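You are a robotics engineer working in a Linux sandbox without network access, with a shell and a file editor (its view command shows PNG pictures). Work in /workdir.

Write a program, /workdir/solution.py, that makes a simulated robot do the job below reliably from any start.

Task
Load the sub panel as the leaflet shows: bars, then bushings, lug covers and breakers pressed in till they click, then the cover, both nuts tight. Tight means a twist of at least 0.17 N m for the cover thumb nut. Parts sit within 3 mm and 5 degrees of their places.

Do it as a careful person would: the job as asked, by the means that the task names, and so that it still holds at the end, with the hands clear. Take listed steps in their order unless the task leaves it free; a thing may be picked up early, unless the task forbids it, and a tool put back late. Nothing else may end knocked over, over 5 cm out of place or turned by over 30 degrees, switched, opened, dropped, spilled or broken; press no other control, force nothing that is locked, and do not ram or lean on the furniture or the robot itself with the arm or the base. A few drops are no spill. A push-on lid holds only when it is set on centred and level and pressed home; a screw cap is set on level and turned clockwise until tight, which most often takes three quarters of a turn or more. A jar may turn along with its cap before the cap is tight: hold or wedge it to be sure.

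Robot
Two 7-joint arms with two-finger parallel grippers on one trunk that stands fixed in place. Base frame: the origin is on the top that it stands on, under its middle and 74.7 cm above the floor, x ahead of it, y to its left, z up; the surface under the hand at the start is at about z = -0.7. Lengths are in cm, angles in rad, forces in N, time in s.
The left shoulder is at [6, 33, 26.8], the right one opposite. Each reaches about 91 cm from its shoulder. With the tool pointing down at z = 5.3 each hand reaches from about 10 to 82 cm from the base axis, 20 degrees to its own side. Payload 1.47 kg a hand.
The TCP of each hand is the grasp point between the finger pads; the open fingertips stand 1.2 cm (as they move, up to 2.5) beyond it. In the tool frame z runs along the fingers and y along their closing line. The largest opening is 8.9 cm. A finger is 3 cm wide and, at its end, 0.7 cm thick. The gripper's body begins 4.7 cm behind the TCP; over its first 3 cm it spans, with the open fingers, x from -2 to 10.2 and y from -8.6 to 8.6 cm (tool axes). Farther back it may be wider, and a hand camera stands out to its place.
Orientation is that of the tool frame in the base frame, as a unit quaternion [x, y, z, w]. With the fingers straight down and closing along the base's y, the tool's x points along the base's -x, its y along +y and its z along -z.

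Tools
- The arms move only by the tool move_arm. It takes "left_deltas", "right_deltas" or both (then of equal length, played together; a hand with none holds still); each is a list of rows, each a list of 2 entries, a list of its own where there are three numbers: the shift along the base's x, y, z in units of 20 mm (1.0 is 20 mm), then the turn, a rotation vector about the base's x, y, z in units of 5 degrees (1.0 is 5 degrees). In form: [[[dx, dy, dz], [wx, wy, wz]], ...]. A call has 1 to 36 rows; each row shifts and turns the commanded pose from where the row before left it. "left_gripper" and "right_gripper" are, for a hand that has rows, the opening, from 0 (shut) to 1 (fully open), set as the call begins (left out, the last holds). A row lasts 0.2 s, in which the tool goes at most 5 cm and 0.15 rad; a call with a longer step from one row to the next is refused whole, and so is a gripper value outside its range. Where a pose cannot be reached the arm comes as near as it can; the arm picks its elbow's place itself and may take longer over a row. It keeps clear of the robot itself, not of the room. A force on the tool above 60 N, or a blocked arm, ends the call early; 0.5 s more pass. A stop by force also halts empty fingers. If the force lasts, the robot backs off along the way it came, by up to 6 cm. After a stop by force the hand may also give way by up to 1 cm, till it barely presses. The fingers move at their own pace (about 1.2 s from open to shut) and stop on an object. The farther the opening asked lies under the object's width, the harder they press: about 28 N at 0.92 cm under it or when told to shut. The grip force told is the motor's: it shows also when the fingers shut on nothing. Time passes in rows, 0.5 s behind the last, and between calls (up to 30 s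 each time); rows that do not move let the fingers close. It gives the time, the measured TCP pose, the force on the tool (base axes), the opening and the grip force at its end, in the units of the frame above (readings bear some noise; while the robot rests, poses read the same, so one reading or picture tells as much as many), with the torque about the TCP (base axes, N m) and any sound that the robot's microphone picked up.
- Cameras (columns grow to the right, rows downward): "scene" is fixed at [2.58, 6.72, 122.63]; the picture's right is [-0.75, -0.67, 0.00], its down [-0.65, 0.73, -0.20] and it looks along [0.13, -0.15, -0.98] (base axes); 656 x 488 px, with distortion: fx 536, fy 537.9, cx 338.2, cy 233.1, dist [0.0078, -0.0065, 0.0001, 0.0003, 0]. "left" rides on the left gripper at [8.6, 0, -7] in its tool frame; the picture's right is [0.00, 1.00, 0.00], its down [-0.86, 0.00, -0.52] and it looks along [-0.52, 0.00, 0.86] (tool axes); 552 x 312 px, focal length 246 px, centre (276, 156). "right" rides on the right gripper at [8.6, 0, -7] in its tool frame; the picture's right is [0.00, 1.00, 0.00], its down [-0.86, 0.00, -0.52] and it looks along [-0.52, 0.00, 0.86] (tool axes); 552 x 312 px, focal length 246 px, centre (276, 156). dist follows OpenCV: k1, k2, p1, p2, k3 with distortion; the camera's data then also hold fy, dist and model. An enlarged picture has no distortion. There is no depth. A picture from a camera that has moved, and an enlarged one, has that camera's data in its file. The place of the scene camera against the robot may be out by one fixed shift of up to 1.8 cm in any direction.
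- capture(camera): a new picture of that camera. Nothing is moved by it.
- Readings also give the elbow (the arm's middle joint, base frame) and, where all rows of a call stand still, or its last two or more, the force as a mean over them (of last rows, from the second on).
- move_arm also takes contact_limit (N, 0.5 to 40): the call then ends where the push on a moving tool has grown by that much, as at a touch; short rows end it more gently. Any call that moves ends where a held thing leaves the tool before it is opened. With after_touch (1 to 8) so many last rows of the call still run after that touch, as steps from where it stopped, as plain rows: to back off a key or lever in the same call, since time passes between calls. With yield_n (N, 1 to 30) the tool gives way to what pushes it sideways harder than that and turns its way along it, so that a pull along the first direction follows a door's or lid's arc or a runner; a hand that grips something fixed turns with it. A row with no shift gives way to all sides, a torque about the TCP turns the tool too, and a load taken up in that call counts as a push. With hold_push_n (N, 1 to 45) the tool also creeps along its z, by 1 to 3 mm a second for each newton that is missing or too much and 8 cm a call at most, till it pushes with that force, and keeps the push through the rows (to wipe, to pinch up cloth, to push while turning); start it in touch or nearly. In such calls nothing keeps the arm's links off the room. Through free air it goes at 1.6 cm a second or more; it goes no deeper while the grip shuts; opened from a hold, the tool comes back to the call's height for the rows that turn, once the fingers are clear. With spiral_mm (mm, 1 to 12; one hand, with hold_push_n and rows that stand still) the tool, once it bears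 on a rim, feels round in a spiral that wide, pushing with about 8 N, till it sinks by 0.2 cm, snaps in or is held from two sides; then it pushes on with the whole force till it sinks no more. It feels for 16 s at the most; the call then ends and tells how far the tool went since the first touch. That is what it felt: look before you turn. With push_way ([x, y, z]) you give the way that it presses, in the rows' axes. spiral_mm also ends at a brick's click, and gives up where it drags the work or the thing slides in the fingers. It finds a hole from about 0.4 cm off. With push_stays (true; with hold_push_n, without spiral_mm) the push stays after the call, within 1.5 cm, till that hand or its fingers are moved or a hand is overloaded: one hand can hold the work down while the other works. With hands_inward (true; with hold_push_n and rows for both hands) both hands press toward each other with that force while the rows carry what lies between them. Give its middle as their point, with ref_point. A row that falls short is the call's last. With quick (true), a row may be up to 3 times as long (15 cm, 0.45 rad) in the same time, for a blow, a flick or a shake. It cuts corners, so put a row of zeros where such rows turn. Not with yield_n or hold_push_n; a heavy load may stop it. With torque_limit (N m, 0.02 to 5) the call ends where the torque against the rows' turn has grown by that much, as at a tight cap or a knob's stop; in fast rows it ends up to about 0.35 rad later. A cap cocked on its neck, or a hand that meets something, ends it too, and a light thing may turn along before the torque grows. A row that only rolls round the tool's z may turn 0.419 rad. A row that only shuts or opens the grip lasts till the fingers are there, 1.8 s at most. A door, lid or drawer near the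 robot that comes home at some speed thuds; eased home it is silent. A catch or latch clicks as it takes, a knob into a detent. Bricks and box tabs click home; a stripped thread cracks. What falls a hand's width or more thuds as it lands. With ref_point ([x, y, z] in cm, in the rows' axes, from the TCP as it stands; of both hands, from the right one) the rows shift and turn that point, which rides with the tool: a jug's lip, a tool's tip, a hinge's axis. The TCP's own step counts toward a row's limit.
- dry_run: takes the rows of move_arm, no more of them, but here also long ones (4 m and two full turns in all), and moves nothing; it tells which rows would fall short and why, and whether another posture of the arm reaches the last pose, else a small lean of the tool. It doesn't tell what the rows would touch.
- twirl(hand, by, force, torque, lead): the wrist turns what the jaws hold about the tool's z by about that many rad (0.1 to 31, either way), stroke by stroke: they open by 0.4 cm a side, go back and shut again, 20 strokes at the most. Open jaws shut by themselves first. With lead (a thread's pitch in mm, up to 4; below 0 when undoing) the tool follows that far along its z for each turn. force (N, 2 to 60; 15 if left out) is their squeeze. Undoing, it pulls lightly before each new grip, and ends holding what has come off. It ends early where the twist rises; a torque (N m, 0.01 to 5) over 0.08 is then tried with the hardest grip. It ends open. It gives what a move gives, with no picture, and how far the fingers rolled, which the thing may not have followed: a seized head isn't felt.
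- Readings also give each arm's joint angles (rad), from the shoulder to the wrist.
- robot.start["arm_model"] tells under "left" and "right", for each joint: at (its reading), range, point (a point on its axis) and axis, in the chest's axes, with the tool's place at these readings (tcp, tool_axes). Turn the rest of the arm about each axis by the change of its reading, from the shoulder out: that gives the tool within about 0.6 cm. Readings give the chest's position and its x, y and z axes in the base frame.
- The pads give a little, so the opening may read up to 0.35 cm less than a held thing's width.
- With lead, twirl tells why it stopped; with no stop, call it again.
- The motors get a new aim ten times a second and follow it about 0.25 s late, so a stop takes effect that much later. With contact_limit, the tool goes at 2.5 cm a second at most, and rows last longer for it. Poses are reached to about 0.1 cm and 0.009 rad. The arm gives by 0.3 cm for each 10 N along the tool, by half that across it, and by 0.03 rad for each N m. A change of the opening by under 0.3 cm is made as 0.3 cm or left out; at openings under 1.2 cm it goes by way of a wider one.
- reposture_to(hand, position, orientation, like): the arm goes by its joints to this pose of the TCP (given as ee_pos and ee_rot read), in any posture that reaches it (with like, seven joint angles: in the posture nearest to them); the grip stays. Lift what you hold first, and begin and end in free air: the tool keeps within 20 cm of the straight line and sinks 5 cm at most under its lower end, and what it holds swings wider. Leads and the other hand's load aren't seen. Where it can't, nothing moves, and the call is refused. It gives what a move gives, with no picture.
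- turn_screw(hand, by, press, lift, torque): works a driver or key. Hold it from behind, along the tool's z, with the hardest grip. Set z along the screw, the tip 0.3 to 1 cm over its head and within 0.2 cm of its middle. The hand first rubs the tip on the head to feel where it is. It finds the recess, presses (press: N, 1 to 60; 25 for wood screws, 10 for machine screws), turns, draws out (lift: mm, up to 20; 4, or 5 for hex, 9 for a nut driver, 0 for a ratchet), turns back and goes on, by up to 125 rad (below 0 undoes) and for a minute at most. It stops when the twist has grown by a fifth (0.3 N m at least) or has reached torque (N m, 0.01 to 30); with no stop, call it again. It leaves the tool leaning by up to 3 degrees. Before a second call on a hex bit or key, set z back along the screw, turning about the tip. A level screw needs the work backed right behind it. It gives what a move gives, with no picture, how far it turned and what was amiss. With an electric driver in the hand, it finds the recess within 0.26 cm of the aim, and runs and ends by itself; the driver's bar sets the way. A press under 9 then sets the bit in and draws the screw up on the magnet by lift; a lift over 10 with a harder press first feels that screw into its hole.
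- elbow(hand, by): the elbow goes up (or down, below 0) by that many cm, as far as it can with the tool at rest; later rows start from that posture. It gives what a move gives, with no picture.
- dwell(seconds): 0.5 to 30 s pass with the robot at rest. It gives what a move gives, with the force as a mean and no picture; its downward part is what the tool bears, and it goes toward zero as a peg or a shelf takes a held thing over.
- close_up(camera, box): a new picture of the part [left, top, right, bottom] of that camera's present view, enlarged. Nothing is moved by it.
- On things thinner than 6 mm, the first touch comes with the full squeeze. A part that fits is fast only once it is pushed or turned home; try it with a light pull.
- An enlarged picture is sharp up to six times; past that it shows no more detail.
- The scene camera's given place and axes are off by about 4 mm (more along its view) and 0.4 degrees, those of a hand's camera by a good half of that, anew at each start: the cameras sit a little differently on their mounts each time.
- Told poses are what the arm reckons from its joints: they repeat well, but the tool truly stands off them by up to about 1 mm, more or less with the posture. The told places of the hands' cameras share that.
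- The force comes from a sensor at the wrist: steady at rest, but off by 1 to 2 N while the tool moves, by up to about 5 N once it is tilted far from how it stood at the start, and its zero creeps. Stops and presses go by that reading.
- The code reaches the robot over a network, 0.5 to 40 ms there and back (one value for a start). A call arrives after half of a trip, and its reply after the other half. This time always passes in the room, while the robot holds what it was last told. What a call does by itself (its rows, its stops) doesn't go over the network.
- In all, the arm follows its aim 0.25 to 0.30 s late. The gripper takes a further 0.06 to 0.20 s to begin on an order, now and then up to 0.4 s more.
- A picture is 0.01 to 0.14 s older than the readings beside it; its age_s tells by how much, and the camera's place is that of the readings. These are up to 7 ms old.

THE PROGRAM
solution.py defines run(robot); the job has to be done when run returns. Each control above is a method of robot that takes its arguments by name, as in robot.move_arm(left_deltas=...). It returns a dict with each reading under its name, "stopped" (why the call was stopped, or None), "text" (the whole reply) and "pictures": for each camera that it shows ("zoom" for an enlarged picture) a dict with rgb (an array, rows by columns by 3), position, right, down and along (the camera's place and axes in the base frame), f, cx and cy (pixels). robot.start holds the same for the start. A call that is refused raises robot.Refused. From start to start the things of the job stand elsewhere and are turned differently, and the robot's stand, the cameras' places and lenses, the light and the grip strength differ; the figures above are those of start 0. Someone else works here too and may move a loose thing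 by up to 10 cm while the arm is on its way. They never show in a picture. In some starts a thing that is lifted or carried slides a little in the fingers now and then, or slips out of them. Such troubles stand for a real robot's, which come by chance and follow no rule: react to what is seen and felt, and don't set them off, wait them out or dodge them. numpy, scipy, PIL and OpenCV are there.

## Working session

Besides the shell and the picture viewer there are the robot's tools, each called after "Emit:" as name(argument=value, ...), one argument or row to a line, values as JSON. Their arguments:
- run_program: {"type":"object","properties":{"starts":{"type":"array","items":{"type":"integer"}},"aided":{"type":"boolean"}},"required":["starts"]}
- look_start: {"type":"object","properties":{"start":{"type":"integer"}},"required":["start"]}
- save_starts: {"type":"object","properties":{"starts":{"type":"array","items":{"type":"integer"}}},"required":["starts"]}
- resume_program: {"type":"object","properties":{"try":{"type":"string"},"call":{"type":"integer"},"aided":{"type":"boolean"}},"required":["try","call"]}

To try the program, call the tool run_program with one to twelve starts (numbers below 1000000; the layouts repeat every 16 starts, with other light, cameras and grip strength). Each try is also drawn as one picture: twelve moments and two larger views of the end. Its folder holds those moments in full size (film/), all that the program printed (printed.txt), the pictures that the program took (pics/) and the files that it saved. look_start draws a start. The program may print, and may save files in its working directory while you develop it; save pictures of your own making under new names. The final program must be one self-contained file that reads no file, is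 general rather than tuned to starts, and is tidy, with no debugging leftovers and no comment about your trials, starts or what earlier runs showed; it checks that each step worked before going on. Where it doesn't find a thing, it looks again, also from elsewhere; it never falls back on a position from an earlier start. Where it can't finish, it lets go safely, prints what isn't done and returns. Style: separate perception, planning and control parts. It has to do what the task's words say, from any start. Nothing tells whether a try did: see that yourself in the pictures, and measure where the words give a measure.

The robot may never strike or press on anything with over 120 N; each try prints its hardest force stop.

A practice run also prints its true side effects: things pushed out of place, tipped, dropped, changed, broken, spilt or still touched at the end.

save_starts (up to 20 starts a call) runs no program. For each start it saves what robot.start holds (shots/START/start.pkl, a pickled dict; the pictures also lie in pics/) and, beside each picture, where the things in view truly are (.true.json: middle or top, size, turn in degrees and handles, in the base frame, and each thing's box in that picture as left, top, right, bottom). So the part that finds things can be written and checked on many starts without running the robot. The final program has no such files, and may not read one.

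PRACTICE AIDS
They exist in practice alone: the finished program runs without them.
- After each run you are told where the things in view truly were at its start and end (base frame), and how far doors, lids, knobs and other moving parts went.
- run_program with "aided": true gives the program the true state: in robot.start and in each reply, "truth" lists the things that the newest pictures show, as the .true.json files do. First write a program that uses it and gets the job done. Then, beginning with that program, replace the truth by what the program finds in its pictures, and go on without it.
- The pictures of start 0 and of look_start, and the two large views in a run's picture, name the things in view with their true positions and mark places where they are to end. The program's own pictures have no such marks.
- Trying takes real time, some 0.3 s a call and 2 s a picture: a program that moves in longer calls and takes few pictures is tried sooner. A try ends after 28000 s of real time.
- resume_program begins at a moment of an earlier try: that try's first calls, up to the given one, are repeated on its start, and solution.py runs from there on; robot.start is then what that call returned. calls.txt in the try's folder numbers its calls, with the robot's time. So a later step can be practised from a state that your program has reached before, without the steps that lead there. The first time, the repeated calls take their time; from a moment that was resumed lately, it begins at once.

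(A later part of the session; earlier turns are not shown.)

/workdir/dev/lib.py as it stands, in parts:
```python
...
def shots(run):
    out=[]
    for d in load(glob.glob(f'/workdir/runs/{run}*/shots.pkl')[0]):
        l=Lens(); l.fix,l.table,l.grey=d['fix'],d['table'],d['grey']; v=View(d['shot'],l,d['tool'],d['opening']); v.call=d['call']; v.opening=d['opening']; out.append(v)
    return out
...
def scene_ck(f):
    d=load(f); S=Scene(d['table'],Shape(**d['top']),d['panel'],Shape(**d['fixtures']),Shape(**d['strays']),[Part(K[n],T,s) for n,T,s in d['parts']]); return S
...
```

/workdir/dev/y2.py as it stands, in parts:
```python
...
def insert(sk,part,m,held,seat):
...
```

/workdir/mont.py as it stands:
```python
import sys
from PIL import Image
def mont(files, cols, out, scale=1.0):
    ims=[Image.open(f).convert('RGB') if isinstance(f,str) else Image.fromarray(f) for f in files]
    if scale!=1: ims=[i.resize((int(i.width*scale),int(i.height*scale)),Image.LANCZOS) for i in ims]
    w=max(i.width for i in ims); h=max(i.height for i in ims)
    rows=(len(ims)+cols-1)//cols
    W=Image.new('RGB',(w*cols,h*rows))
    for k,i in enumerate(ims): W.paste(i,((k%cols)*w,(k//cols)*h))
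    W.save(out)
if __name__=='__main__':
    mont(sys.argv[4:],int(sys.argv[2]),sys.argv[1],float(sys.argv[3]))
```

```bash
cd /workdir; cat src/f_control.py src/g_skills.py src/h_job.py; cat dev/harness.py dev/mk.sh dev/y_m.py dev/y2.py; cat dev/lib.py dev/sh.py
```

```text
# =============================================================================
# Control: the hands and their cameras
# =============================================================================

class Rig:
    """The link to the robot, with its newest readings."""

    def __init__(self, robot):
        self.robot, self.reading = robot, robot.start
        self.hands = {name: Hand(self, name) for name in ("left", "right")}

    def call(self, tool, **arguments):
        try:
            reply = getattr(self.robot, tool)(**arguments)
        except self.robot.Refused as refusal:
            raise Trouble(f"{tool} was refused: {refusal}") from None
        if "left_ee_pos" in reply:
            self.reading = reply
        if "left the tool" in (reply.get("stopped") or ""):
            raise Lost("the part slipped out of the fingers")
        return reply

    def other(self, hand):
        return next(h for h in self.hands.values() if h is not hand)


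class Hand:
    """One arm with its gripper and camera."""

    def __init__(self, rig, name):
        self.rig, self.name = rig, name
        self.chain = Chain(rig.reading, name)
        self.lens = Lens()

    def read(self, what):
        return np.array(self.rig.reading[f"{self.name}_{what}"], float)

    @property
    def pose(self):
        pose = shift(*self.read("ee_pos"))
        pose[:3, :3] = Rotation.from_quat(self.read("ee_rot")).as_matrix()
        return pose

    @property
    def posture(self):
        return self.read("joint angles")

    @property
    def opening(self):
        return float(self.read("opening"))

    def play(self, steps, opening=None, **options):
        """Run rows given as shifts in cm and rotation vectors in rad."""
        rows = [[(step[:3] / 2).tolist(), (np.degrees(step[3:]) / 5).tolist()] for step in steps]
        options[f"{self.name}_deltas"] = rows
        if opening is not None:
            options[f"{self.name}_gripper"] = float(np.clip(opening / OPEN, 0, 1))
        return self.rig.call("move_arm", **options)

    def advance(self, goal, pace, **options):
        """Go straight to a pose, at most pace cm a row; tell why it stopped short, if it did."""
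        step = gap(self.pose, goal)
        count = int(max(length(step[:3]) / pace, length(step[3:]) / 0.1)) + 1
        for first in range(0, count, 36):
            stopped = self.play([step / count] * min(36, count - first), **options)["stopped"]
            if stopped:
                return stopped
        return None

    def glide(self, goal, pace=2.0):
        """Go straight to a pose through free air."""
        stopped = self.advance(goal, pace)
        if stopped:
            raise Trouble(f"the {self.name} arm was stopped: {stopped}")

    def feel(self, goal, limit=6.0, pace=0.15):
        """Go slowly toward a pose till something is in the way; tell how far short it ended."""
        self.advance(goal, pace, contact_limit=limit)
        return self.pose[2, 3] - goal[2, 3]

    def push(self, force, way=(0, 0, -1), rows=6, **options):
        return self.play([np.zeros(6)] * rows, hold_push_n=force, push_way=list(way), **options)

    def set_opening(self, opening):
        return self.play([np.zeros(6)], opening)

    def swing(self, posture):
        """Go by the joints to the posture, in stretches short enough to foresee."""
        start = self.posture
        count = int(np.abs((posture - start) * (1, 1, 1, 1, 0.6, 1, 0.3)).max() / 0.9) + 1
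        for share in np.arange(1, count + 1) / count:
            step = start + share * (posture - start)
            pose = self.chain.tool(step[None])[0]
            reply = self.rig.call(
                "reposture_to", hand=self.name, position=pose[:3, 3].tolist(), like=step.tolist(),
                orientation=Rotation.from_matrix(pose[:3, :3]).as_quat().tolist())
            if reply["stopped"]:
                raise Trouble(f"the {self.name} arm was stopped: {reply['stopped']}")

    def picture(self, window=None):
        """A picture of the whole view, or of a window (left, top, right, bottom) of it."""
        if window is None:
            shot = self.rig.call("capture", camera=self.name)["pictures"][self.name]
        else:
            reply = self.rig.call("close_up", camera=self.name, box=[float(w) for w in window])
            shot = reply["pictures"]["zoom"]
        return View(shot, self.lens, self.pose, self.opening)

    def tiles(self):
        """Four enlarged pictures that make up the whole view."""
        return [self.picture((x, y, x + 276, y + 156)) for y in (0, 156) for x in (0, 276)]

    def focus(self, points, margin=1.5):
        """An enlarged picture of the points, with a margin in cm round them."""
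        local = moved(inverse(self.pose @ CAMERA), points)
        pixels = (276, 156) + 246 * local[:, :2] / np.maximum(local[:, 2:], 2)
        border = 246 * margin / max(2, local[:, 2].mean())
        low, high = (np.clip(p, 0, (552, 312)) for p in (pixels.min(0) - border, pixels.max(0) + border))
        size = np.array([552, 312]) * max(1 / 6, *((high - low) / (552, 312)))
        corner = np.clip((low + high - size) / 2, 0, (552, 312) - size)
        return self.picture((*corner, *(corner + size)))


# =============================================================================
# Control: skills
# =============================================================================

class Skills:
    """Carries out what the planner chose, and checks it by sight and touch."""

    def __init__(self, rig, planner, scene):
        self.rig, self.planner, self.scene = rig, planner, scene

    def travel(self, hand, posture, part=None, held=None):
        """Bring an arm to a posture by a clear way; held is the part's pose in the tool frame."""
        load = Shape() if held is None else part.kind.shape.at(held)
        space = self.planner.space(hand, part, as_it_stands=True)
        for stop in space.route(hand.posture, posture, cargo_points(hand.opening, load)):
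            hand.swing(stop)

    def park(self, hand):
        if np.abs(hand.posture - self.planner.parked[hand]).max() > 0.1:
            self.travel(hand, self.planner.parked[hand])

    def go(self, hand, posture):
        """Bring an empty hand to a posture, with the other arm out of its way."""
        self.park(self.rig.other(hand))
        self.travel(hand, posture)

    def aim_camera(self, hand, eye, target):
        """Point the hand's camera at a target; tell whether that could be done."""
        posture = self.planner.viewpoint(hand, eye, target)
        if posture is not None:
            self.go(hand, posture)
        return posture is not None

    def sight(self, hand, part, pose):
        """The pose of a part that should lie close to a pose under the hand's camera."""
        view = hand.focus(part.kind.shape.at(pose).skin(1.0), 2.0)
        blockers = self.scene.things(part).near(pose[:3, 3], 20)
        pose, edges, colours = judge(part.kind, pose, [view], blockers)
        if edges < 0.4 or colours < 0.2:
            raise Lost(f"the {part.kind.name} is not where it was")
        return pose

    def pick(self, part, move):
        """Grip and lift the part; give its pose in the tool frame."""
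        hand, grip, pose = move.hand, move.grip, move.take.pose
        hand.set_opening(jaw_opening(grip.width))
        self.go(hand, move.take.posture)
        for height in (5.0, 2.5):
            pose = part.pose = self.sight(hand, part, pose)
            hand.glide(raised(pose @ grip.tool, height))
        if hand.feel(pose @ grip.tool, pace=0.3) > 0.3:
            hand.glide(raised(hand.pose, RISE))
            raise Trouble(f"the fingers met something on their way to the {part.kind.name}")
        hand.set_opening(max(0, grip.width - 1.2))
        held = inverse(hand.pose) @ pose
        held[1, 3] = inverse(grip.tool)[1, 3]
        hand.glide(raised(hand.pose, RISE))
        if abs(hand.opening - grip.width + 0.1) > 0.35:
            raise Lost(f"the grip on the {part.kind.name} failed")
        return held

    def set_down(self, part, move, held):
        hand, goal = move.hand, move.leave.pose
        hand.glide(raised(goal, 1.5) @ inverse(held))
        hand.feel(raised(goal, -0.3) @ inverse(held), 4.0)
        part.pose = goal
        hand.set_opening(jaw_opening(move.grip.width))
        hand.glide(raised(hand.pose, RISE))


# =============================================================================
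# The job
# =============================================================================

# Places over its own half of the table from which each hand takes the first pictures.
LOOKOUTS = ((16, 62), (48, 60), (52, 30), (20, 16))


class Job:
    def __init__(self, robot):
        self.rig = Rig(robot)
        self.hands = list(self.rig.hands.values())
        self.scene = Scene()
        self.planner = Planner(self.hands, self.scene)
        self.skills = Skills(self.rig, self.planner, self.scene)

    def look_around(self, hand, stations):
        views = []
        for eye, target in stations:
            if self.skills.aim_camera(hand, eye, target):
                views += hand.tiles()
        return views

    def survey(self):
        """Find the panel, true the cameras on it, then find all else on the table."""
        scene, views = self.scene, []
        scene.strays = box((-10, 90), 120, (-5, 11)) + box((49, 90), 120, (0, 28))
        for hand in self.hands[::-1]:
            side = hand.chain.side
            views += self.look_around(hand, [((x, y * side, 47), (0.7 * x + 9.6, 0.9 * y * side, 0))
                                             for x, y in (*LOOKOUTS, (34 - 14 * side, 0))])
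            hand.lens.learn_colours(views)
        panel, support = find_panel(TableMap(views, scene.table, (-8, -60), (60, 60), 0.5))
        if support < 0.25:
            raise Trouble("the panel was not found")
        for hand in self.hands:
            views += self.look_around(hand, [moved(panel, np.array([(x, y, 38), (0, 0, 4)]))
                                             for x, y in ((-18, 0), (0, 10), (18, 0), (0, -10))])
        scene.panel = calibrate(panel, views)
        scene.table = scene.panel[2, 3]
        chart = TableMap(views, scene.table, (-12, -110), (90, 110), 0.5)
        scene.top = chart.table_top()
        leaflet = find_leaflet(chart, scene.footprints())
        if leaflet is not None:
            scene.fixtures = LEAFLET.at(leaflet)
        cover = find_cover(chart, scene.footprints())
        if cover is not None:
            scene.parts.append(Part(COVER, cover))
            scene.fixtures += box(14, 7.5, (-3, -0.1)).at(cover)
        chart = TableMap(views, scene.table, (-8, -85), (72, 85), 0.25)
        self.note_parts(chart)
        scene.strays = chart.unexplained(scene.footprints(), scene.top)
        for patch in scene.strays.poses:
            if scene.missing():
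                self.search(patch[:3, 3])
        scene.strays = chart.unexplained(scene.footprints(), scene.top)

    def note_parts(self, chart):
        wanted = [kind for kind in self.scene.missing() if kind is not COVER]
        self.scene.parts += [Part(*found) for found in find_parts(chart, wanted, self.scene.footprints())]

    def search(self, place):
        """Look from several sides at the table round a place, for the parts that are missing."""
        target, views = np.append(place[:2], self.scene.table), []
        stations = [(target + (x, y, 32), target) for x, y in ((-12, 0), (0, 12), (12, 0), (0, -12))]
        for hand in sorted(self.hands, key=lambda h: abs(length((target - h.chain.shoulder)[:2]) - 35)):
            if len(views) < 12:
                views += self.look_around(hand, stations)
        self.note_parts(TableMap(views, self.scene.table, place[:2] - 24, place[:2] + 24, 0.2))

    def install(self, seat):
        """Bring a part to its seat, by way of other places on the table where it has to."""
        scene, skills = self.scene, self.skills
        for _ in range(10):
            part = scene.loose(seat.kind)[0]
            move = self.planner.move(part, seat)
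            hand = move.hand
            try:
                held = skills.pick(part, move)
                skills.travel(hand, move.leave.posture, part, held)
                if move.seats:
                    return skills.insert(part, move, held, seat)
                skills.set_down(part, move, held)
            except Lost as trouble:
                print(trouble)
                scene.parts.remove(part)
                hand.set_opening(OPEN)
                self.search(hand.pose[:3, 3])


# ---- dev harness
import pickle, time, os, re
np.set_printoptions(precision=2,suppress=True,linewidth=170)
K={s.kind.name:s.kind for s in SEATS}
SHOTS=[]; CALLS=[0]; VERBOSE=[False]; LOGF=[]
_vinit=View.__init__
def _rec(self,shot,lens,tool,opening):
    _vinit(self,shot,lens,tool,opening); self.number=len(SHOTS)
    SHOTS.append(dict(shot=dict(shot),fix=lens.fix,table=lens.table,grey=lens.grey,tool=tool,opening=opening,call=CALLS[0]))
View.__init__=_rec
_call=Rig.call
def _logged(self,tool,**a):
    r=_call(self,tool,**a); CALLS[0]+=1
    LOGF.append('%d %s %s\n   %s'%(CALLS[0],tool,{k:v for k,v in a.items() if 'deltas' not in k},r['text']))
    return r
Rig.call=_logged
def p6(T): return np.r_[T[:3,3],np.degrees(Rotation.from_matrix(T[:3,:3]).as_rotvec())]
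def state(job):
    S=job.scene
    return dict(start={k:v for k,v in START[0].items() if k!='pictures'},lens={h.name:vars(h.lens) for h in job.hands},table=S.table,top=vars(S.top),panel=S.panel,
      fixtures=vars(S.fixtures),strays=vars(S.strays),parts=[(p.kind.name,p.pose,p.seated) for p in S.parts],call=CALLS[0])
def checkpoint(job,name):
    pickle.dump(state(job),open('ck_%s.pkl'%name,'wb')); print('checkpoint',name,'call',CALLS[0],'t %.0f'%job.rig.reading['time'])
START=[None]
def begin(robot,ck=None):
    if ck is None:
        START[0]=robot.start; return Job(robot)
    d=pickle.load(open(ck,'rb')); now=robot.start; START[0]=d['start']
    class Proxy:
        start=d['start']
        def __getattr__(s,n): return getattr(robot,n)
    job=Job(Proxy()); CALLS[0]=d['call']
    job.rig.reading=now if 'left_ee_pos' in now else robot.dwell(seconds=0.5)
    for h in job.hands: vars(h.lens).update(d['lens'][h.name])
    S=job.scene; S.table,S.top,S.panel=d['table'],Shape(**d['top']),d['panel']
    S.fixtures=Shape(**d['fixtures']); S.strays=Shape(**d['strays']); S.parts[:]=[Part(K[n],T,s) for n,T,s in d['parts']]
    return job
def finish(first=0):
    pickle.dump(SHOTS[first:],open('shots.pkl','wb')); open('log.txt','w').write('\n'.join(LOGF))
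def brief(job,hand,tag=''):
    r=job.rig.reading; t=r['text']
    print(tag,'F',np.array(r[hand.name+'_wrist_force']),'open',r[hand.name+'_opening'],'stop:',r['stopped'],'| sound:',r.get('sound'))
#!/bin/bash
cd /workdir
if [ -n "$1" ]; then cat src/[a-z]*.py dev/harness.py "$@" > solution.py; else cat src/[a-z]*.py > solution.py; fi
python3 -m pyflakes solution.py 2>/dev/null || python3 -m py_compile solution.py
def measure(sk,hand,part,seat,held,goal):
    S=sk.scene; pose=hand.pose@held
    view=hand.focus(np.concatenate([part.kind.shape.at(T).skin(1.0) for T in (pose,goal)]),2.0)
    f,sup=fit(part.kind.shape,pose,[view],(0.5,0.02,0.5,0.005,0.1,0.005),S.things(part).near(pose[:3,3],20),0.4,0.2,hand.pose)
    done=union(p.shape for p in S.parts if p.seated).at(inverse(S.panel))
    P,sp=fit(PANEL+done,S.panel,[view],(0.2,0.2,0.01,0,0,0.002),part.kind.shape.at(f).grown(0.15),0.25,0.25)
    h2=inverse(hand.pose)@f
    print('  inhand',np.r_[h2[:3,3]-held[:3,3],np.degrees(gap(held,h2)[3:])] ,round(sup,2),'panel',gap(S.panel,P)[:3],round(sp,2),'shot',view.number)
    SHOTS[-1]['fits']=[(part.kind.name,f),('panel',P)]
    return h2,P
def press(sk,hand,part,seat,goal):
    job=JOB[0]; S=sk.scene
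    top=part.kind.shape.skin(0.5)[:,2].max()
    grips=[Grip(shift(z=top)@turn('y',180)@turn('x',p)@shift(z=-fingertip(0)),0,abs(p)/10) for p in (0,8,-8,15,-15)]
    opts=[(g.cost+r.cost+0.3*length(r.posture-hand.posture),i,g,r) for i,g in enumerate(grips) for r in sk.planner.reaches(hand,part,g,goal@BUSHING.spins,0.2,True)]
    c,_,g,r=min(opts,key=lambda o:o[0]); print('  press with',p6(inverse(S.panel)@r.pose@g.tool))
    hand.set_opening(0); sk.travel(hand,r.posture)
    T=r.pose@g.tool
    hand.glide(raised(T,2.0)); short=hand.feel(T,4.0,0.1); print('  top met at %.2f'%short)
    for F in (5,10,15,20,25,30,35,40,45):
        rep=hand.push(F); print('   ',F,'z %.2f'%(hand.pose[2,3]-T[2,3]),np.array(rep[hand.name+'_wrist_force']),rep.get('sound'),[l for l in rep['text'].split('\n') if 'click' in l or 'sound' in l])
        if 'click' in rep['text']: break
    hand.glide(raised(hand.pose,RISE))
def insert(sk,part,m,held,seat):
        job=JOB[0]; S=sk.scene; hand=m.hand; print(part.kind.name,hand.name,p6(inverse(S.panel)@m.leave.pose@m.grip.tool))
        goal=raised(m.leave.pose,-seat.proud)
        hand.glide(raised(goal,seat.lead+3)@inverse(held))
        hand.feel(raised(goal,seat.lead+0.5)@inverse(held),pace=0.3)
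        h2,P=measure(sk,hand,part,seat,held,goal)
        goal=P@inverse(S.panel)@goal; held=h2
        hand.feel(raised(goal,seat.lead+0.3)@inverse(held))
        short=hand.feel(raised(goal,0.1)@inverse(held),3.0,0.06); brief(job,hand,'  feel %.2f'%(short+0.1))
        hand.push(5); brief(job,hand,'  push %d z %.2f'%(5,(hand.pose@held)[2,3]-goal[2,3]))
        measure(sk,hand,part,seat,held,goal)
        hand.set_opening(m.grip.width+0.4); hand.glide(raised(hand.pose,RISE))
        part.pose=goal
        def after():
            view=hand.focus(part.shape.skin(1.0),2.0)
            f,sup=fit(part.kind.shape,goal,[view],(0.03,0.03,0.5,0.05,0.05,0.05),S.things(part)); SHOTS[-1]['fits']=[(part.kind.name,f),('panel',P)]
            print('  after',view.number,gap(goal,f),round(sup,2),'goal',part.middle,[ (t['centre'],t['yaw'],t.get('tilt')) for t in job.rig.reading.get('truth',[]) if length(np.array(t['centre'])-part.middle)<2])
        after(); press(sk,hand,part,seat,goal); after()
        part.seated=True
Skills.insert=insert
JOB=[None]
def run(robot):
    job=JOB[0]=begin(robot,'/workdir/data/ck16_survey.pkl'); sk=job.skills; S=job.scene
    try:
      hand=job.rig.hands['right']; hand.set_opening(3.3); part=S.loose(BUSHING)[0]
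      for a,p in ((0,0),(-10,-10),(0,-10),(0,-20),(-15,0)):
        T=S.panel@SEATS[3].pose@turn('z',a)@shift(z=1.2)@turn('y',180+p)@shift(z=-fingertip(2.9))
        tr=job.planner.space(hand).tracks(np.array([[raised(X,9),X] for X in (T,T@turn('z',180))]),hand.posture)[0]
        T=T@turn('z',180*tr[1]); sk.go(hand,tr[2][0]); short=hand.feel(T,4.0,0.15); print(a,p,'tip reached %.2f'%(1.2+short),hand.read('wrist_force')); hand.glide(raised(T,9))
      for seat in SEATS[2:3]+SEATS[4:6]: job.install(seat)
    finally: finish()
import sys,glob,pickle,time,json
sys.path.insert(0,'/workdir'); sys.path.insert(0,'/workdir/dev')
for _f in sorted(glob.glob('/workdir/src/[a-z]*.py')):
    exec(compile(open(_f).read(),_f,'exec'),globals())
from mont import mont
np.set_printoptions(precision=3,suppress=True,linewidth=170)
def load(f): return pickle.load(open(f,'rb'))
def tool_of(st,h):
    T=shift(*st[h+'_ee_pos']); T[:3,:3]=Rotation.from_quat(st[h+'_ee_rot']).as_matrix(); return T
def views_of(L,fixes):
    out=[]
    for p in L:
        h=p['cam']; v=View(p,fixes[h],tool_of(p['st'],h),p['st'][h+'_opening']); v.tag=p.get('tag'); v.hand=h; v.st=p['st']; out.append(v)
    return out
def overlay(v,items,blockers=Shape(),s=2,spacing=0.25,crop=None):
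    im=cv2.resize(v.rgb,None,fx=s,fy=s,interpolation=cv2.INTER_CUBIC)
    for shape,pose in items:
        p,t=visible_edges(v,shape,pose,blockers,spacing)
        if not len(p): continue
        uv,n=edge_normals(v,moved(pose,p),t@pose[:3,:3].T)
        m,c=nearest_edges(v,uv,n,2)
        for q,mm,cc in zip(uv,m,c):
            x,y=((q+0.5)*s-0.5).round().astype(int)
            cv2.circle(im,(int(x),int(y)),1,(0,255,0) if abs(mm)<1 and cc>0.5 else (255,0,255),-1)
    return im
def p6(T): return np.r_[T[:3,3],np.degrees(Rotation.from_matrix(T[:3,:3]).as_rotvec())]

def survey(s):
    fx={'left':Lens(),'right':Lens()}
    V=views_of(load(f'/workdir/data/survey{s}.pkl'),fx)
    for l in fx.values(): l.learn_colours([v for v in V if v.tag=='survey'])
    tr={(t['name'],tuple(t['centre'])):t for v in V for t in v.st.get('truth',[])}
    return V,fx,list(tr.values())
def shots(run):
    out=[]
    for d in load(glob.glob(f'/workdir/runs/{run}*/shots.pkl')[0]):
        l=Lens(); l.fix,l.table,l.grey=d['fix'],d['table'],d['grey']; v=View(d['shot'],l,d['tool'],d['opening']); v.call=d['call']; v.opening=d['opening']; out.append(v)
    return out
K={s.kind.name:s.kind for s in SEATS}
def scene_ck(f):
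    d=load(f); S=Scene(d['table'],Shape(**d['top']),d['panel'],Shape(**d['fixtures']),Shape(**d['strays']),[Part(K[n],T,s) for n,T,s in d['parts']]); return S
def rect(v,pose,z,xr,yr,ppc=60):
    x,y=np.meshgrid(np.arange(*xr,1/ppc),np.arange(yr[1],yr[0],-1/ppc))
    return sample(v.rgb,v.project(moved(pose,np.stack([x,y,0*x+z],-1).reshape(-1,3))).reshape(*x.shape,2))
from lib import *
V=shots(sys.argv[1]); D=load(glob.glob(f'/workdir/runs/{sys.argv[1]}*/shots.pkl')[0]); ims=[]
for i in map(int,sys.argv[2:]):
    items=[(PANEL if n=='panel' else K[n].shape,T) for n,T in D[i].get('fits',[])]
    im=overlay(V[i],items,union(s.at(T) for s,T in items if s is not PANEL).grown(-0.03),1,0.2); cv2.putText(im,str(i),(4,14),0,0.5,(255,255,0),1); ims.append(im)
while len(ims)%min(3,len(ims)): ims.append(ims[0]*0)
c=min(3,len(ims)); cv2.imwrite('/workdir/pics/a.png',np.vstack([np.hstack(ims[k:k+c]) for k in range(0,len(ims),c)])[...,::-1])
```

```bash
cd /workdir; ls runs; ls data; cat shots/4/pics/*scene*.true.json | head -c 2500
```

```text
002_start4
003_start4
004_start4
005_start4
006_start4
007_start4
008_start20
009_start16
009_start17
009_start18
009_start19
010_start16
010_start17
010_start18
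010_start19
010_start21
010_start22
010_start23
010_start24
011_start20
011_start25
011_start26
011_start27
011_start28
011_start29
011_start30
011_start31
012_start16
013_start16
014_start16
015_start16
016_start16
017_start16
018_start16
019_start16
020_start16
cal.pkl
ck16_survey.pkl
scene16.pkl
scene17.pkl
scene18.pkl
scene19.pkl
scene20.pkl
scene21.pkl
scene22.pkl
scene23.pkl
scene24.pkl
scene25.pkl
scene26.pkl
scene27.pkl
scene28.pkl
scene29.pkl
scene30.pkl
scene31.pkl
survey16.pkl
survey17.pkl
survey18.pkl
survey19.pkl
survey20.pkl
survey21.pkl
survey22.pkl
survey23.pkl
survey24.pkl
survey25.pkl
survey26.pkl
survey27.pkl
survey28.pkl
survey29.pkl
survey30.pkl
survey31.pkl
{"time_s": 0.0, "things": [{"name": "silver neutral bar", "centre": [33.1, -47.7, 0.2], "size": [14.0, 1.1, 1.6], "yaw": 152.0, "tilt": 0, "foot_top_z": [-0.6, 1.0], "box": [568, 224, 595, 292]}, {"name": "copper ground bar", "centre": [53.5, -38.9, 0.2], "size": [14.0, 1.1, 1.6], "yaw": -28.0, "tilt": 0, "foot_top_z": [-0.6, 1.0], "box": [510, 169, 517, 181]}, {"name": "gray panel cover", "centre": [31.2, 44.5, 2.1], "size": [31.0, 18.0, 2.6], "yaw": 99.0, "tilt": 0, "foot_top_z": [0.8, 3.4], "box": [0, 247, 180, 380]}, {"name": "black double breaker", "centre": [15.0, 6.6, 1.9], "size": [5.0, 7.6, 6.6], "yaw": -15.0, "tilt": 90, "foot_top_z": [-0.6, 4.4], "box": [272, 358, 322, 410]}, {"name": "gray single breaker", "centre": [12.5, -4.8, 0.7], "size": [2.5, 7.6, 6.6], "yaw": 9.0, "tilt": 90, "foot_top_z": [-0.6, 1.9], "box": [343, 369, 392, 414]}, {"name": "black single breaker", "centre": [47.8, -12.5, 0.7], "size": [2.5, 7.6, 6.6], "yaw": 44.0, "tilt": 90, "foot_top_z": [-0.6, 1.9], "box": [368, 188, 413, 222]}, {"name": "gray double breaker", "centre": [57.8, -27.8, 1.9], "size": [5.0, 7.6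, 6.6], "yaw": -46.0, "tilt": 90, "foot_top_z": [-0.6, 4.4], "box": [435, 126, 470, 174]}, {"name": "white single breaker", "centre": [28.8, -29.9, 0.7], "size": [2.5, 7.6, 6.6], "yaw": -28.0, "tilt": 90, "foot_top_z": [-0.6, 1.9], "box": [466, 268, 513, 315]}, {"name": "black single breaker", "centre": [41.1, -27.1, 0.7], "size": [2.5, 7.6, 6.6], "yaw": -128.0, "tilt": 90, "foot_top_z": [-0.6, 1.9], "box": [440, 204, 487, 245]}, {"name": "black cable bushing", "centre": [43.6, 16.6, 0.6], "size": [2.9, 2.9, 2.3], "yaw": -4.0, "tilt": 0, "foot_top_z": [-0.6, 1.7], "box": [231, 227, 247, 243]}, {"name": "yellow lug cover", "centre": [48.2, 2.8, 0.5], "size": [2.1, 2.1, 2.1], "yaw": -122.0, "tilt": 0, "foot_top_z": [-0.6, 1.5], "box": [302, 199, 316, 217]}, {"name": "cover thumb nut", "centre": [47.2, 34.2, 0.2], "size": [2.7, 2.7, 1.5], "yaw": -25.0, "tilt": 0, "foot_top_z": [-0.6, 0.9], "box": [139, 219, 155, 234]}, {"name": "black cable bushing", "centre": [54.2, 5.1, 0.6], "size": [2.9, 2.9, 2.3], "yaw": -23.0, "tilt": 0, "foot_top_z": [-0.6, 1.7], "box": [288, 173, 303, 189]}, {"name": "yellow lug cover", "centre": [49.3, 24.2, 0.5], "size": [2.1, 2.1, 2.1], "yaw": -166.0, "tilt": 0, "foot_top_z": [-0.6, 1.5], "box": [192, 205, 207, 220]}, {"name": "leaflet", "centre": [68.2, -0.2, 12.7], "size": [42.0, 19.3, 26.5], "yaw": -90.0, "tilt": 0, "foot_top_z": [-0.6, 2
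```

Emit:
look_start(
  start=16,
)

```text
time: 0.0
left_ee_pos: [46.14, 2.22, 32.54]
left_ee_rot: [-0.001, 1.0, 0.001, -0.002]
left_wrist_force: [0.0, 0.0, 0.0]
left_wrist_torque: [0.0, 0.0, 0.0]
left_opening: 8.88
left_grip_force: 0.2
left_joint angles: [0.469, 0.096, 0.197, 1.649, -0.017, 1.401, -2.473]
left_elbow: [12.62, 28.51, 55.51]
right_ee_pos: [42.39, -45.78, 34.18]
right_ee_rot: [0.0, 1.0, 0.0, -0.001]
right_wrist_force: [0.0, 0.0, 0.0]
right_wrist_torque: [0.0, 0.0, 0.0]
right_opening: 8.88
right_grip_force: 0.1
right_joint angles: [-0.99, -0.374, 0.531, 2.028, 0.187, 1.442, 2.628]
right_elbow: [4.7, -26.12, 55.7]
chest position: [-0.01, -0.0, 26.8]
chest axes: [[1.0, -0.0003, 0.0], [0.0003, 1.0, 0.0], [0.0, 0.0, 1.0]]
pictures: runs/021_start16/pics/000_scene.png, runs/021_start16/pics/000_right.png, runs/021_start16/pics/000_left.png
```

View /workdir/runs/021_start16/pics/000_scene.png

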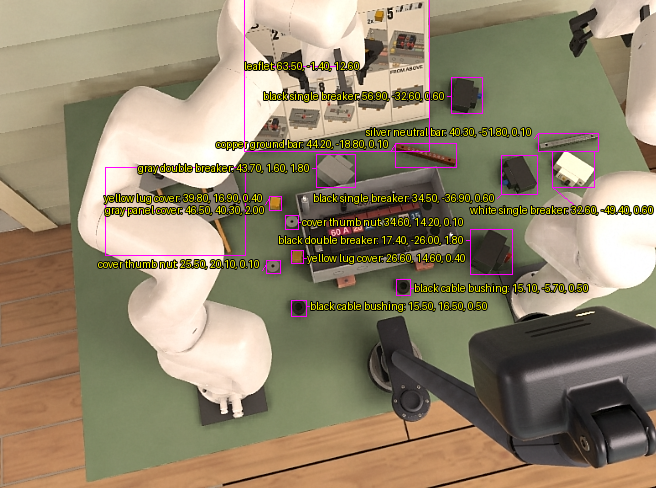

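```bash
cd /workdir; ls runs/016_start16 runs/016_start16/pics | head -50; python3 - <<'E'
import pickle,sys
sys.path.insert(0,'dev')
from lib import *
V=shots('016')
ims=[v.rgb for v in V]
print(len(ims))
sel=[0,1,2,3,4,5,12,13,14]
cv2.imwrite('pics/a.png',np.vstack([np.hstack([ims[i] for i in sel[k:k+3]]) for k in range(0,9,3)])[...,::-1])
E
```

```text
runs/016_start16:
calls.txt
film
film.png
log.txt
pics
printed.txt
shots.pkl
solution.py

runs/016_start16/pics:
293_zoom.json
293_zoom.png
295_zoom.json
295_zoom.png
297_zoom.json
297_zoom.png
300_zoom.json
300_zoom.png
302_zoom.json
302_zoom.png
304_zoom.json
304_zoom.png
306_zoom.json
306_zoom.png
311_zoom.json
311_zoom.png
313_zoom.json
313_zoom.png
316_zoom.json
316_zoom.png
318_zoom.json
318_zoom.png
320_zoom.json
320_zoom.png
322_zoom.json
322_zoom.png
324_zoom.json
324_zoom.png
328_zoom.json
328_zoom.png
334_zoom.json
334_zoom.png
337_zoom.json
337_zoom.png
340_zoom.json
340_zoom.png
342_zoom.json
342_zoom.png
18
```

View /workdir/pics/a.png

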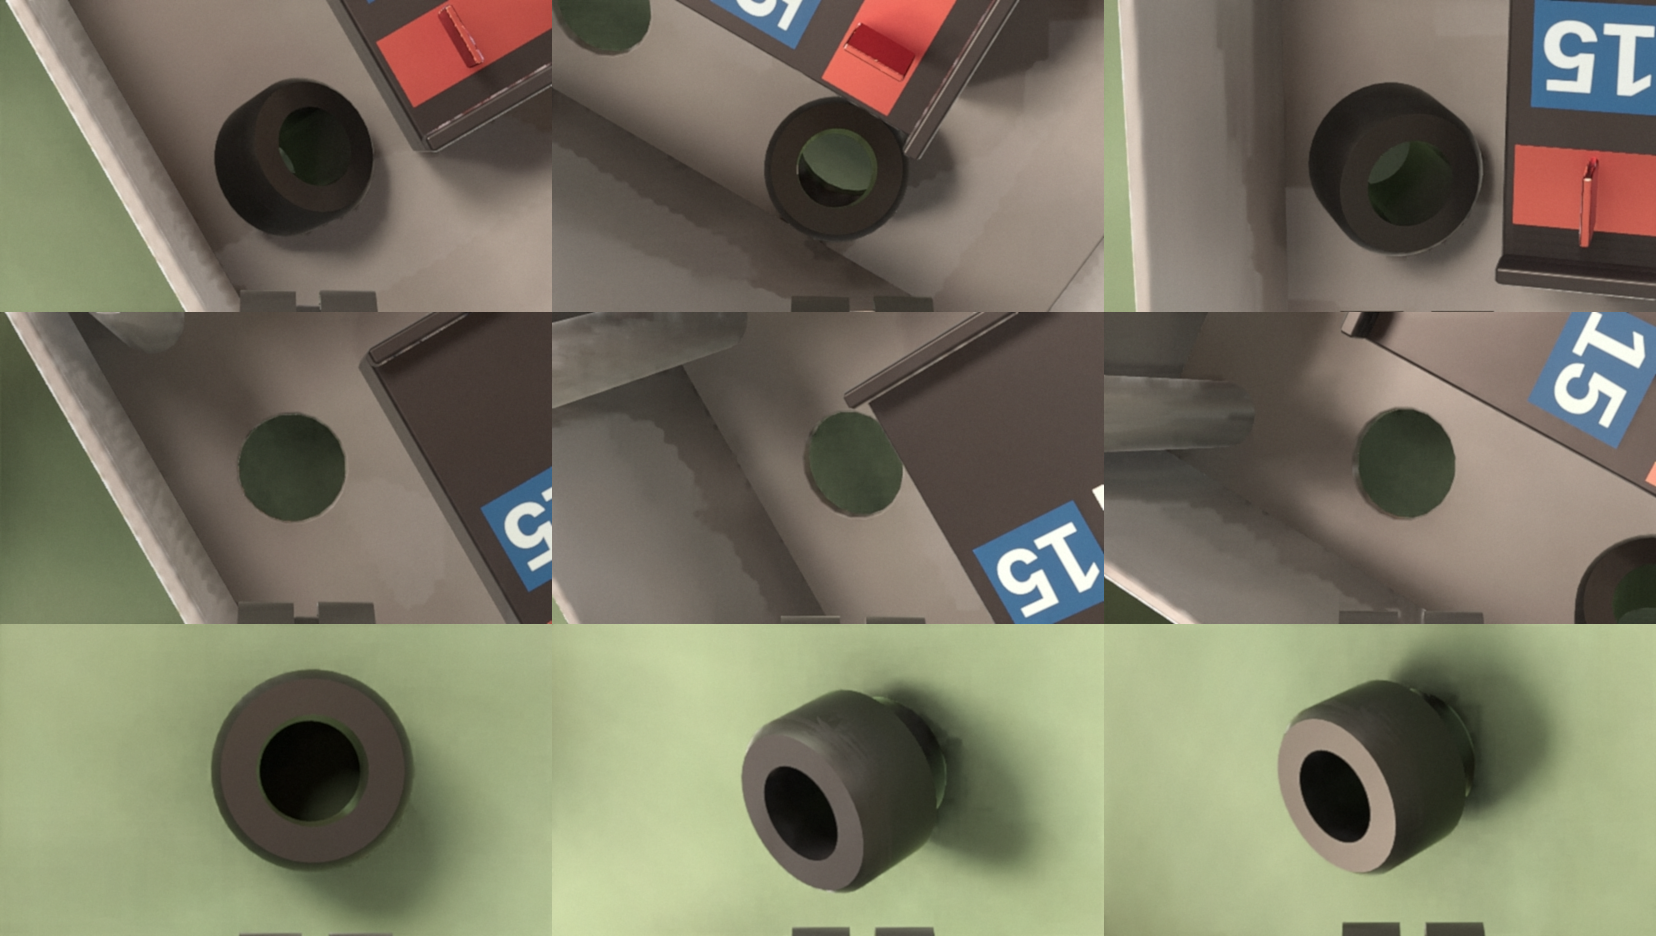

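```bash
cd /workdir; ls -t pics | head -60; cat dev/dims.py; cat dev/t_leaf.py | head -30
```

```text
a.png
from lib import *
def refine_solids(shape,obs,reach=0.12,blockers=Shape(),spacing=0.15,iters=3):
    """obs: list of (view,pose). per-solid face offsets"""
    shape=Shape(shape.poses.copy(),shape.halves.copy(),shape.rounds); info={}
    for it in range(iters):
      for k in range(len(shape.poses)):
        one=Shape(shape.poses[k],shape.halves[k],shape.rounds[k:k+1]); h=shape.halves[k]; A=[];M=[];W=[]
        for v,pose in obs:
            if not v.frames(v.project(moved(pose,one.skin(1.0) if h[2]>0 else shape.poses[k][None,:3,3])),-150).any(): continue
            p,t=visible_edges(v,one,pose,blockers+shape.grown(-0.03).at(pose),spacing)
            if len(p)<2: continue
            m,c,bp,_=edge_equations(v,pose,p,t,max(1.5,reach*v.scale(pose[:3,3])*0.8**it))
            pull=bp[:,:3]@pose[:3,:3]@shape.poses[k][:3,:3]; l=moved(inverse(shape.poses[k]),p)
            if shape.rounds[k]:
                rad=l[:,:2]/h[0]
                J=np.c_[pull[:,:2],(pull[:,:2]*rad).sum(1),0*m,pull[:,2]*(l[:,2]<-h[2]+1e-4),pull[:,2]*(l[:,2]>h[2]-1e-4)]
            else:
                J=np.stack([pull[:,a]*(s*l[:,a]>h[a]-1e-4) for a in range(3) for s in (-1,1)],1)
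            if h[2]==0: J[:,4]=0
            A.append(J);M.append(m);W.append(c)
        if not A: continue
        A,M,W=map(np.concatenate,(A,M,W))
        d=robust_step(A,M,W,4,np.zeros(6),np.ones(6)*0.05)
        if h[2]==0: d[4]=d[5]
        if shape.rounds[k]:
            c=np.r_[d[0],d[1],(d[4]+d[5])/2]; shape.halves[k]+=[d[2],d[2],(d[5]-d[4])/2]
        else:
            c=(d[1::2]+d[::2])/2; shape.halves[k]+=(d[1::2]-d[::2])/2
        shape.poses[k]=shape.poses[k]@shift(*c); info[k]=(np.abs(A)>5).T@W
    for k in range(len(shape.poses)):
        c,h=shape.poses[k][:3,3],shape.halves[k]
        n=info.get(k,np.zeros(6)).astype(int)
        if shape.rounds[k]: print(k,'cyl %.2f %.2f d %.2f z %.2f %.2f'%(c[0],c[1],2*h[0],c[2]-h[2],c[2]+h[2]),n)
        else: print(k,'box x %.2f %.2f y %.2f %.2f z %.2f %.2f'%tuple(np.c_[c-h,c+h].ravel()),n)
    return shape
if __name__=='__main__':
    P,fx=load('/workdir/dev/cal4.pkl')
    V=views_of(load('/workdir/runs/003_start4/x1.pkl'),fx); Z=[v for v in V if v.focal>300]
    P=calibrate(P,Z); print(p6(P),p6(fx['right']))
    S=refine_solids(PANEL,[(v,P) for v in Z])
from dims import *
cal=load('/workdir/data/cal.pkl'); ims=[]; obs=[];ob2=[]
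for s in (16,20,26,30):
    V,fx,tr=survey(s); P,f=cal[s]
    for h in fx: fx[h].fix=f[h]
    t=[t for t in tr if t['name']=='leaflet'][0]
    T=shift(t['centre'][0],t['centre'][1],P[2,3])@turn('z',t['yaw']+90)@shift(x=-9.65)
    T1,sup=fit(LEAFLET_FACE,T,V,(1,1,.02,0.0,.1,.1),reach=0.8,spacing=1); print(p6(inverse(T)@T1),sup)
    obs+=[(v,P) for v in V]
    if s in (20,26):
        for pt in (moved(P,np.array([[9,10,1.]]))[0],moved(P,np.array([[-9,-10,1.]]))[0],np.array([5,0,0.]),np.array([12,-33,0.])):
            v=max(V,key=lambda v:-length(v.project(pt)-(276,156))-1000*(not v.sees(pt[None],CASE.at(P))[0]))
            ims.append(overlay(v,[(BATTENS,P),(MAST+PLATES,np.eye(4))],CASE.at(P),s=1.1,spacing=0.5))
S=refine_solids(BATTENS+CASE,obs,reach=0.5,spacing=0.4,iters=4)
mont(ims,3,'/tmp/m.png',1)
```

```bash
cd /workdir; python3 - <<'E'
import sys
sys.path.insert(0,'dev')
from lib import *
S=scene_ck('data/ck16_survey.pkl')
import glob
print(glob.glob('runs/00[2-7]*/*.pkl'))
best=[]
for f in glob.glob('runs/00[2-7]*/pics/*zoom.png'):
    im=cv2.imread(f); 
    w=(im.min(2)>170).mean()
    best.append((w,f))
best.sort(reverse=True); print(best[:14])
ims=[cv2.imread(f) for w,f in sorted(best[:9],key=lambda b:b[1])]
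cv2.imwrite('pics/a.png',np.vstack([np.hstack(ims[k:k+3]) for k in range(0,9,3)]))
E
```

```text
['runs/005_start4/x3.pkl', 'runs/003_start4/x1.pkl', 'runs/004_start4/x2.pkl', 'runs/007_start4/x4.pkl', 'runs/006_start4/x3.pkl']
[(np.float64(0.5053774502468951), 'runs/002_start4/pics/009_zoom.png'), (np.float64(0.5043424859095217), 'runs/002_start4/pics/011_zoom.png'), (np.float64(0.4834575901151988), 'runs/005_start4/pics/061_zoom.png'), (np.float64(0.4779508953064991), 'runs/002_start4/pics/008_zoom.png'), (np.float64(0.47329979051324256), 'runs/002_start4/pics/010_zoom.png'), (np.float64(0.4716996469713861), 'runs/005_start4/pics/059_zoom.png'), (np.float64(0.46798157015312486), 'runs/002_start4/pics/007_zoom.png'), (np.float64(0.4284129970271275), 'runs/004_start4/pics/021_zoom.png'), (np.float64(0.4032480955035303), 'runs/005_start4/pics/040_zoom.png'), (np.float64(0.39717460981047936), 'runs/005_start4/pics/019_zoom.png'), (np.float64(0.3971397714604236), 'runs/004_start4/pics/029_zoom.png'), (np.float64(0.3898295243403939), 'runs/004_start4/pics/011_zoom.png'), (np.float64(0.36855490523968787), 'runs/004_start4/pics/032_zoom.png'), (np.float64(0.3626498049052397), 'runs/007_start4/pics/003_zoom.png')]Traceback (most recent call last):
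  File "<stdin>", line 14, in <module>
    return _nx.concatenate(arrs, 1, dtype=dtype, casting=casting)
           ~~~~~~~~~~~~~~~^^^^^^^^^^^^^^^^^^^^^^^^^^^^^^^^^^^^^^^
ValueError: all the input array dimensions except for the concatenation axis must match exactly, but along dimension 0, the array at index 0 has size 489 and the array at index 2 has size 312
```

View /workdir/pics/a.png

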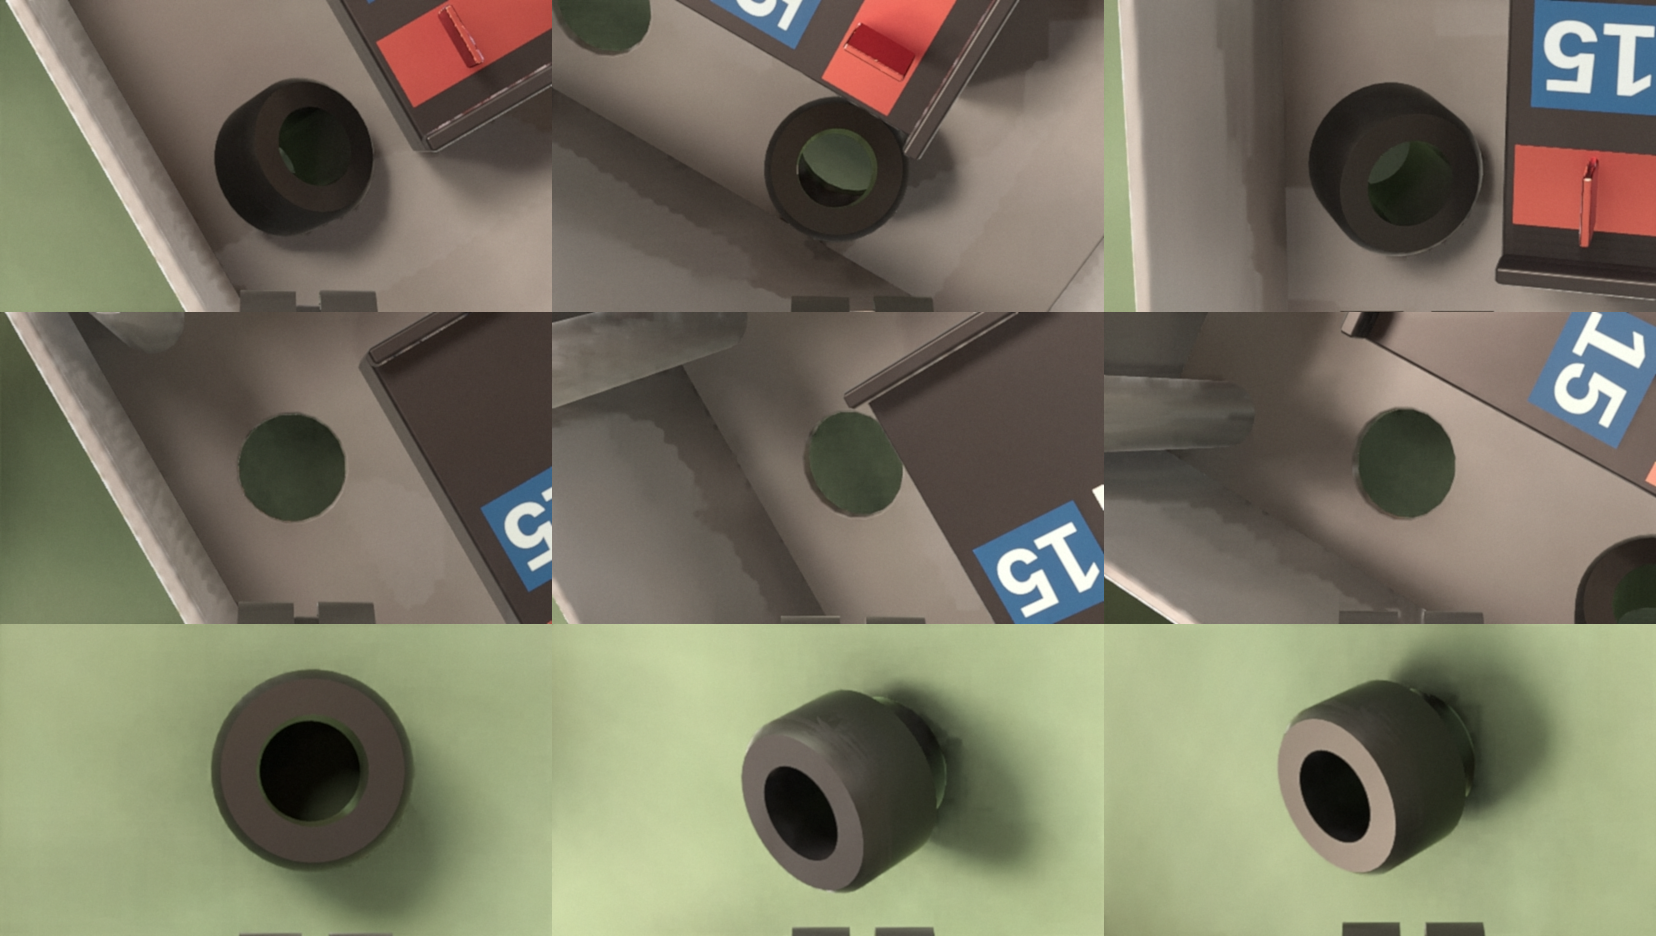

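```bash
cd /workdir; python3 - <<'E'
import cv2,numpy as np
ims=[cv2.imread(f'runs/002_start4/pics/{k:03d}_zoom.png') for k in (7,8,9,10)]
print([i.shape for i in ims])
ims=[cv2.resize(i,(656,489)) for i in ims]
cv2.imwrite('pics/a.png',np.vstack([np.hstack(ims[k:k+2]) for k in range(0,4,2)]))
E
```

```text
[(489, 656, 3), (489, 656, 3), (489, 656, 3), (489, 656, 3)]
```

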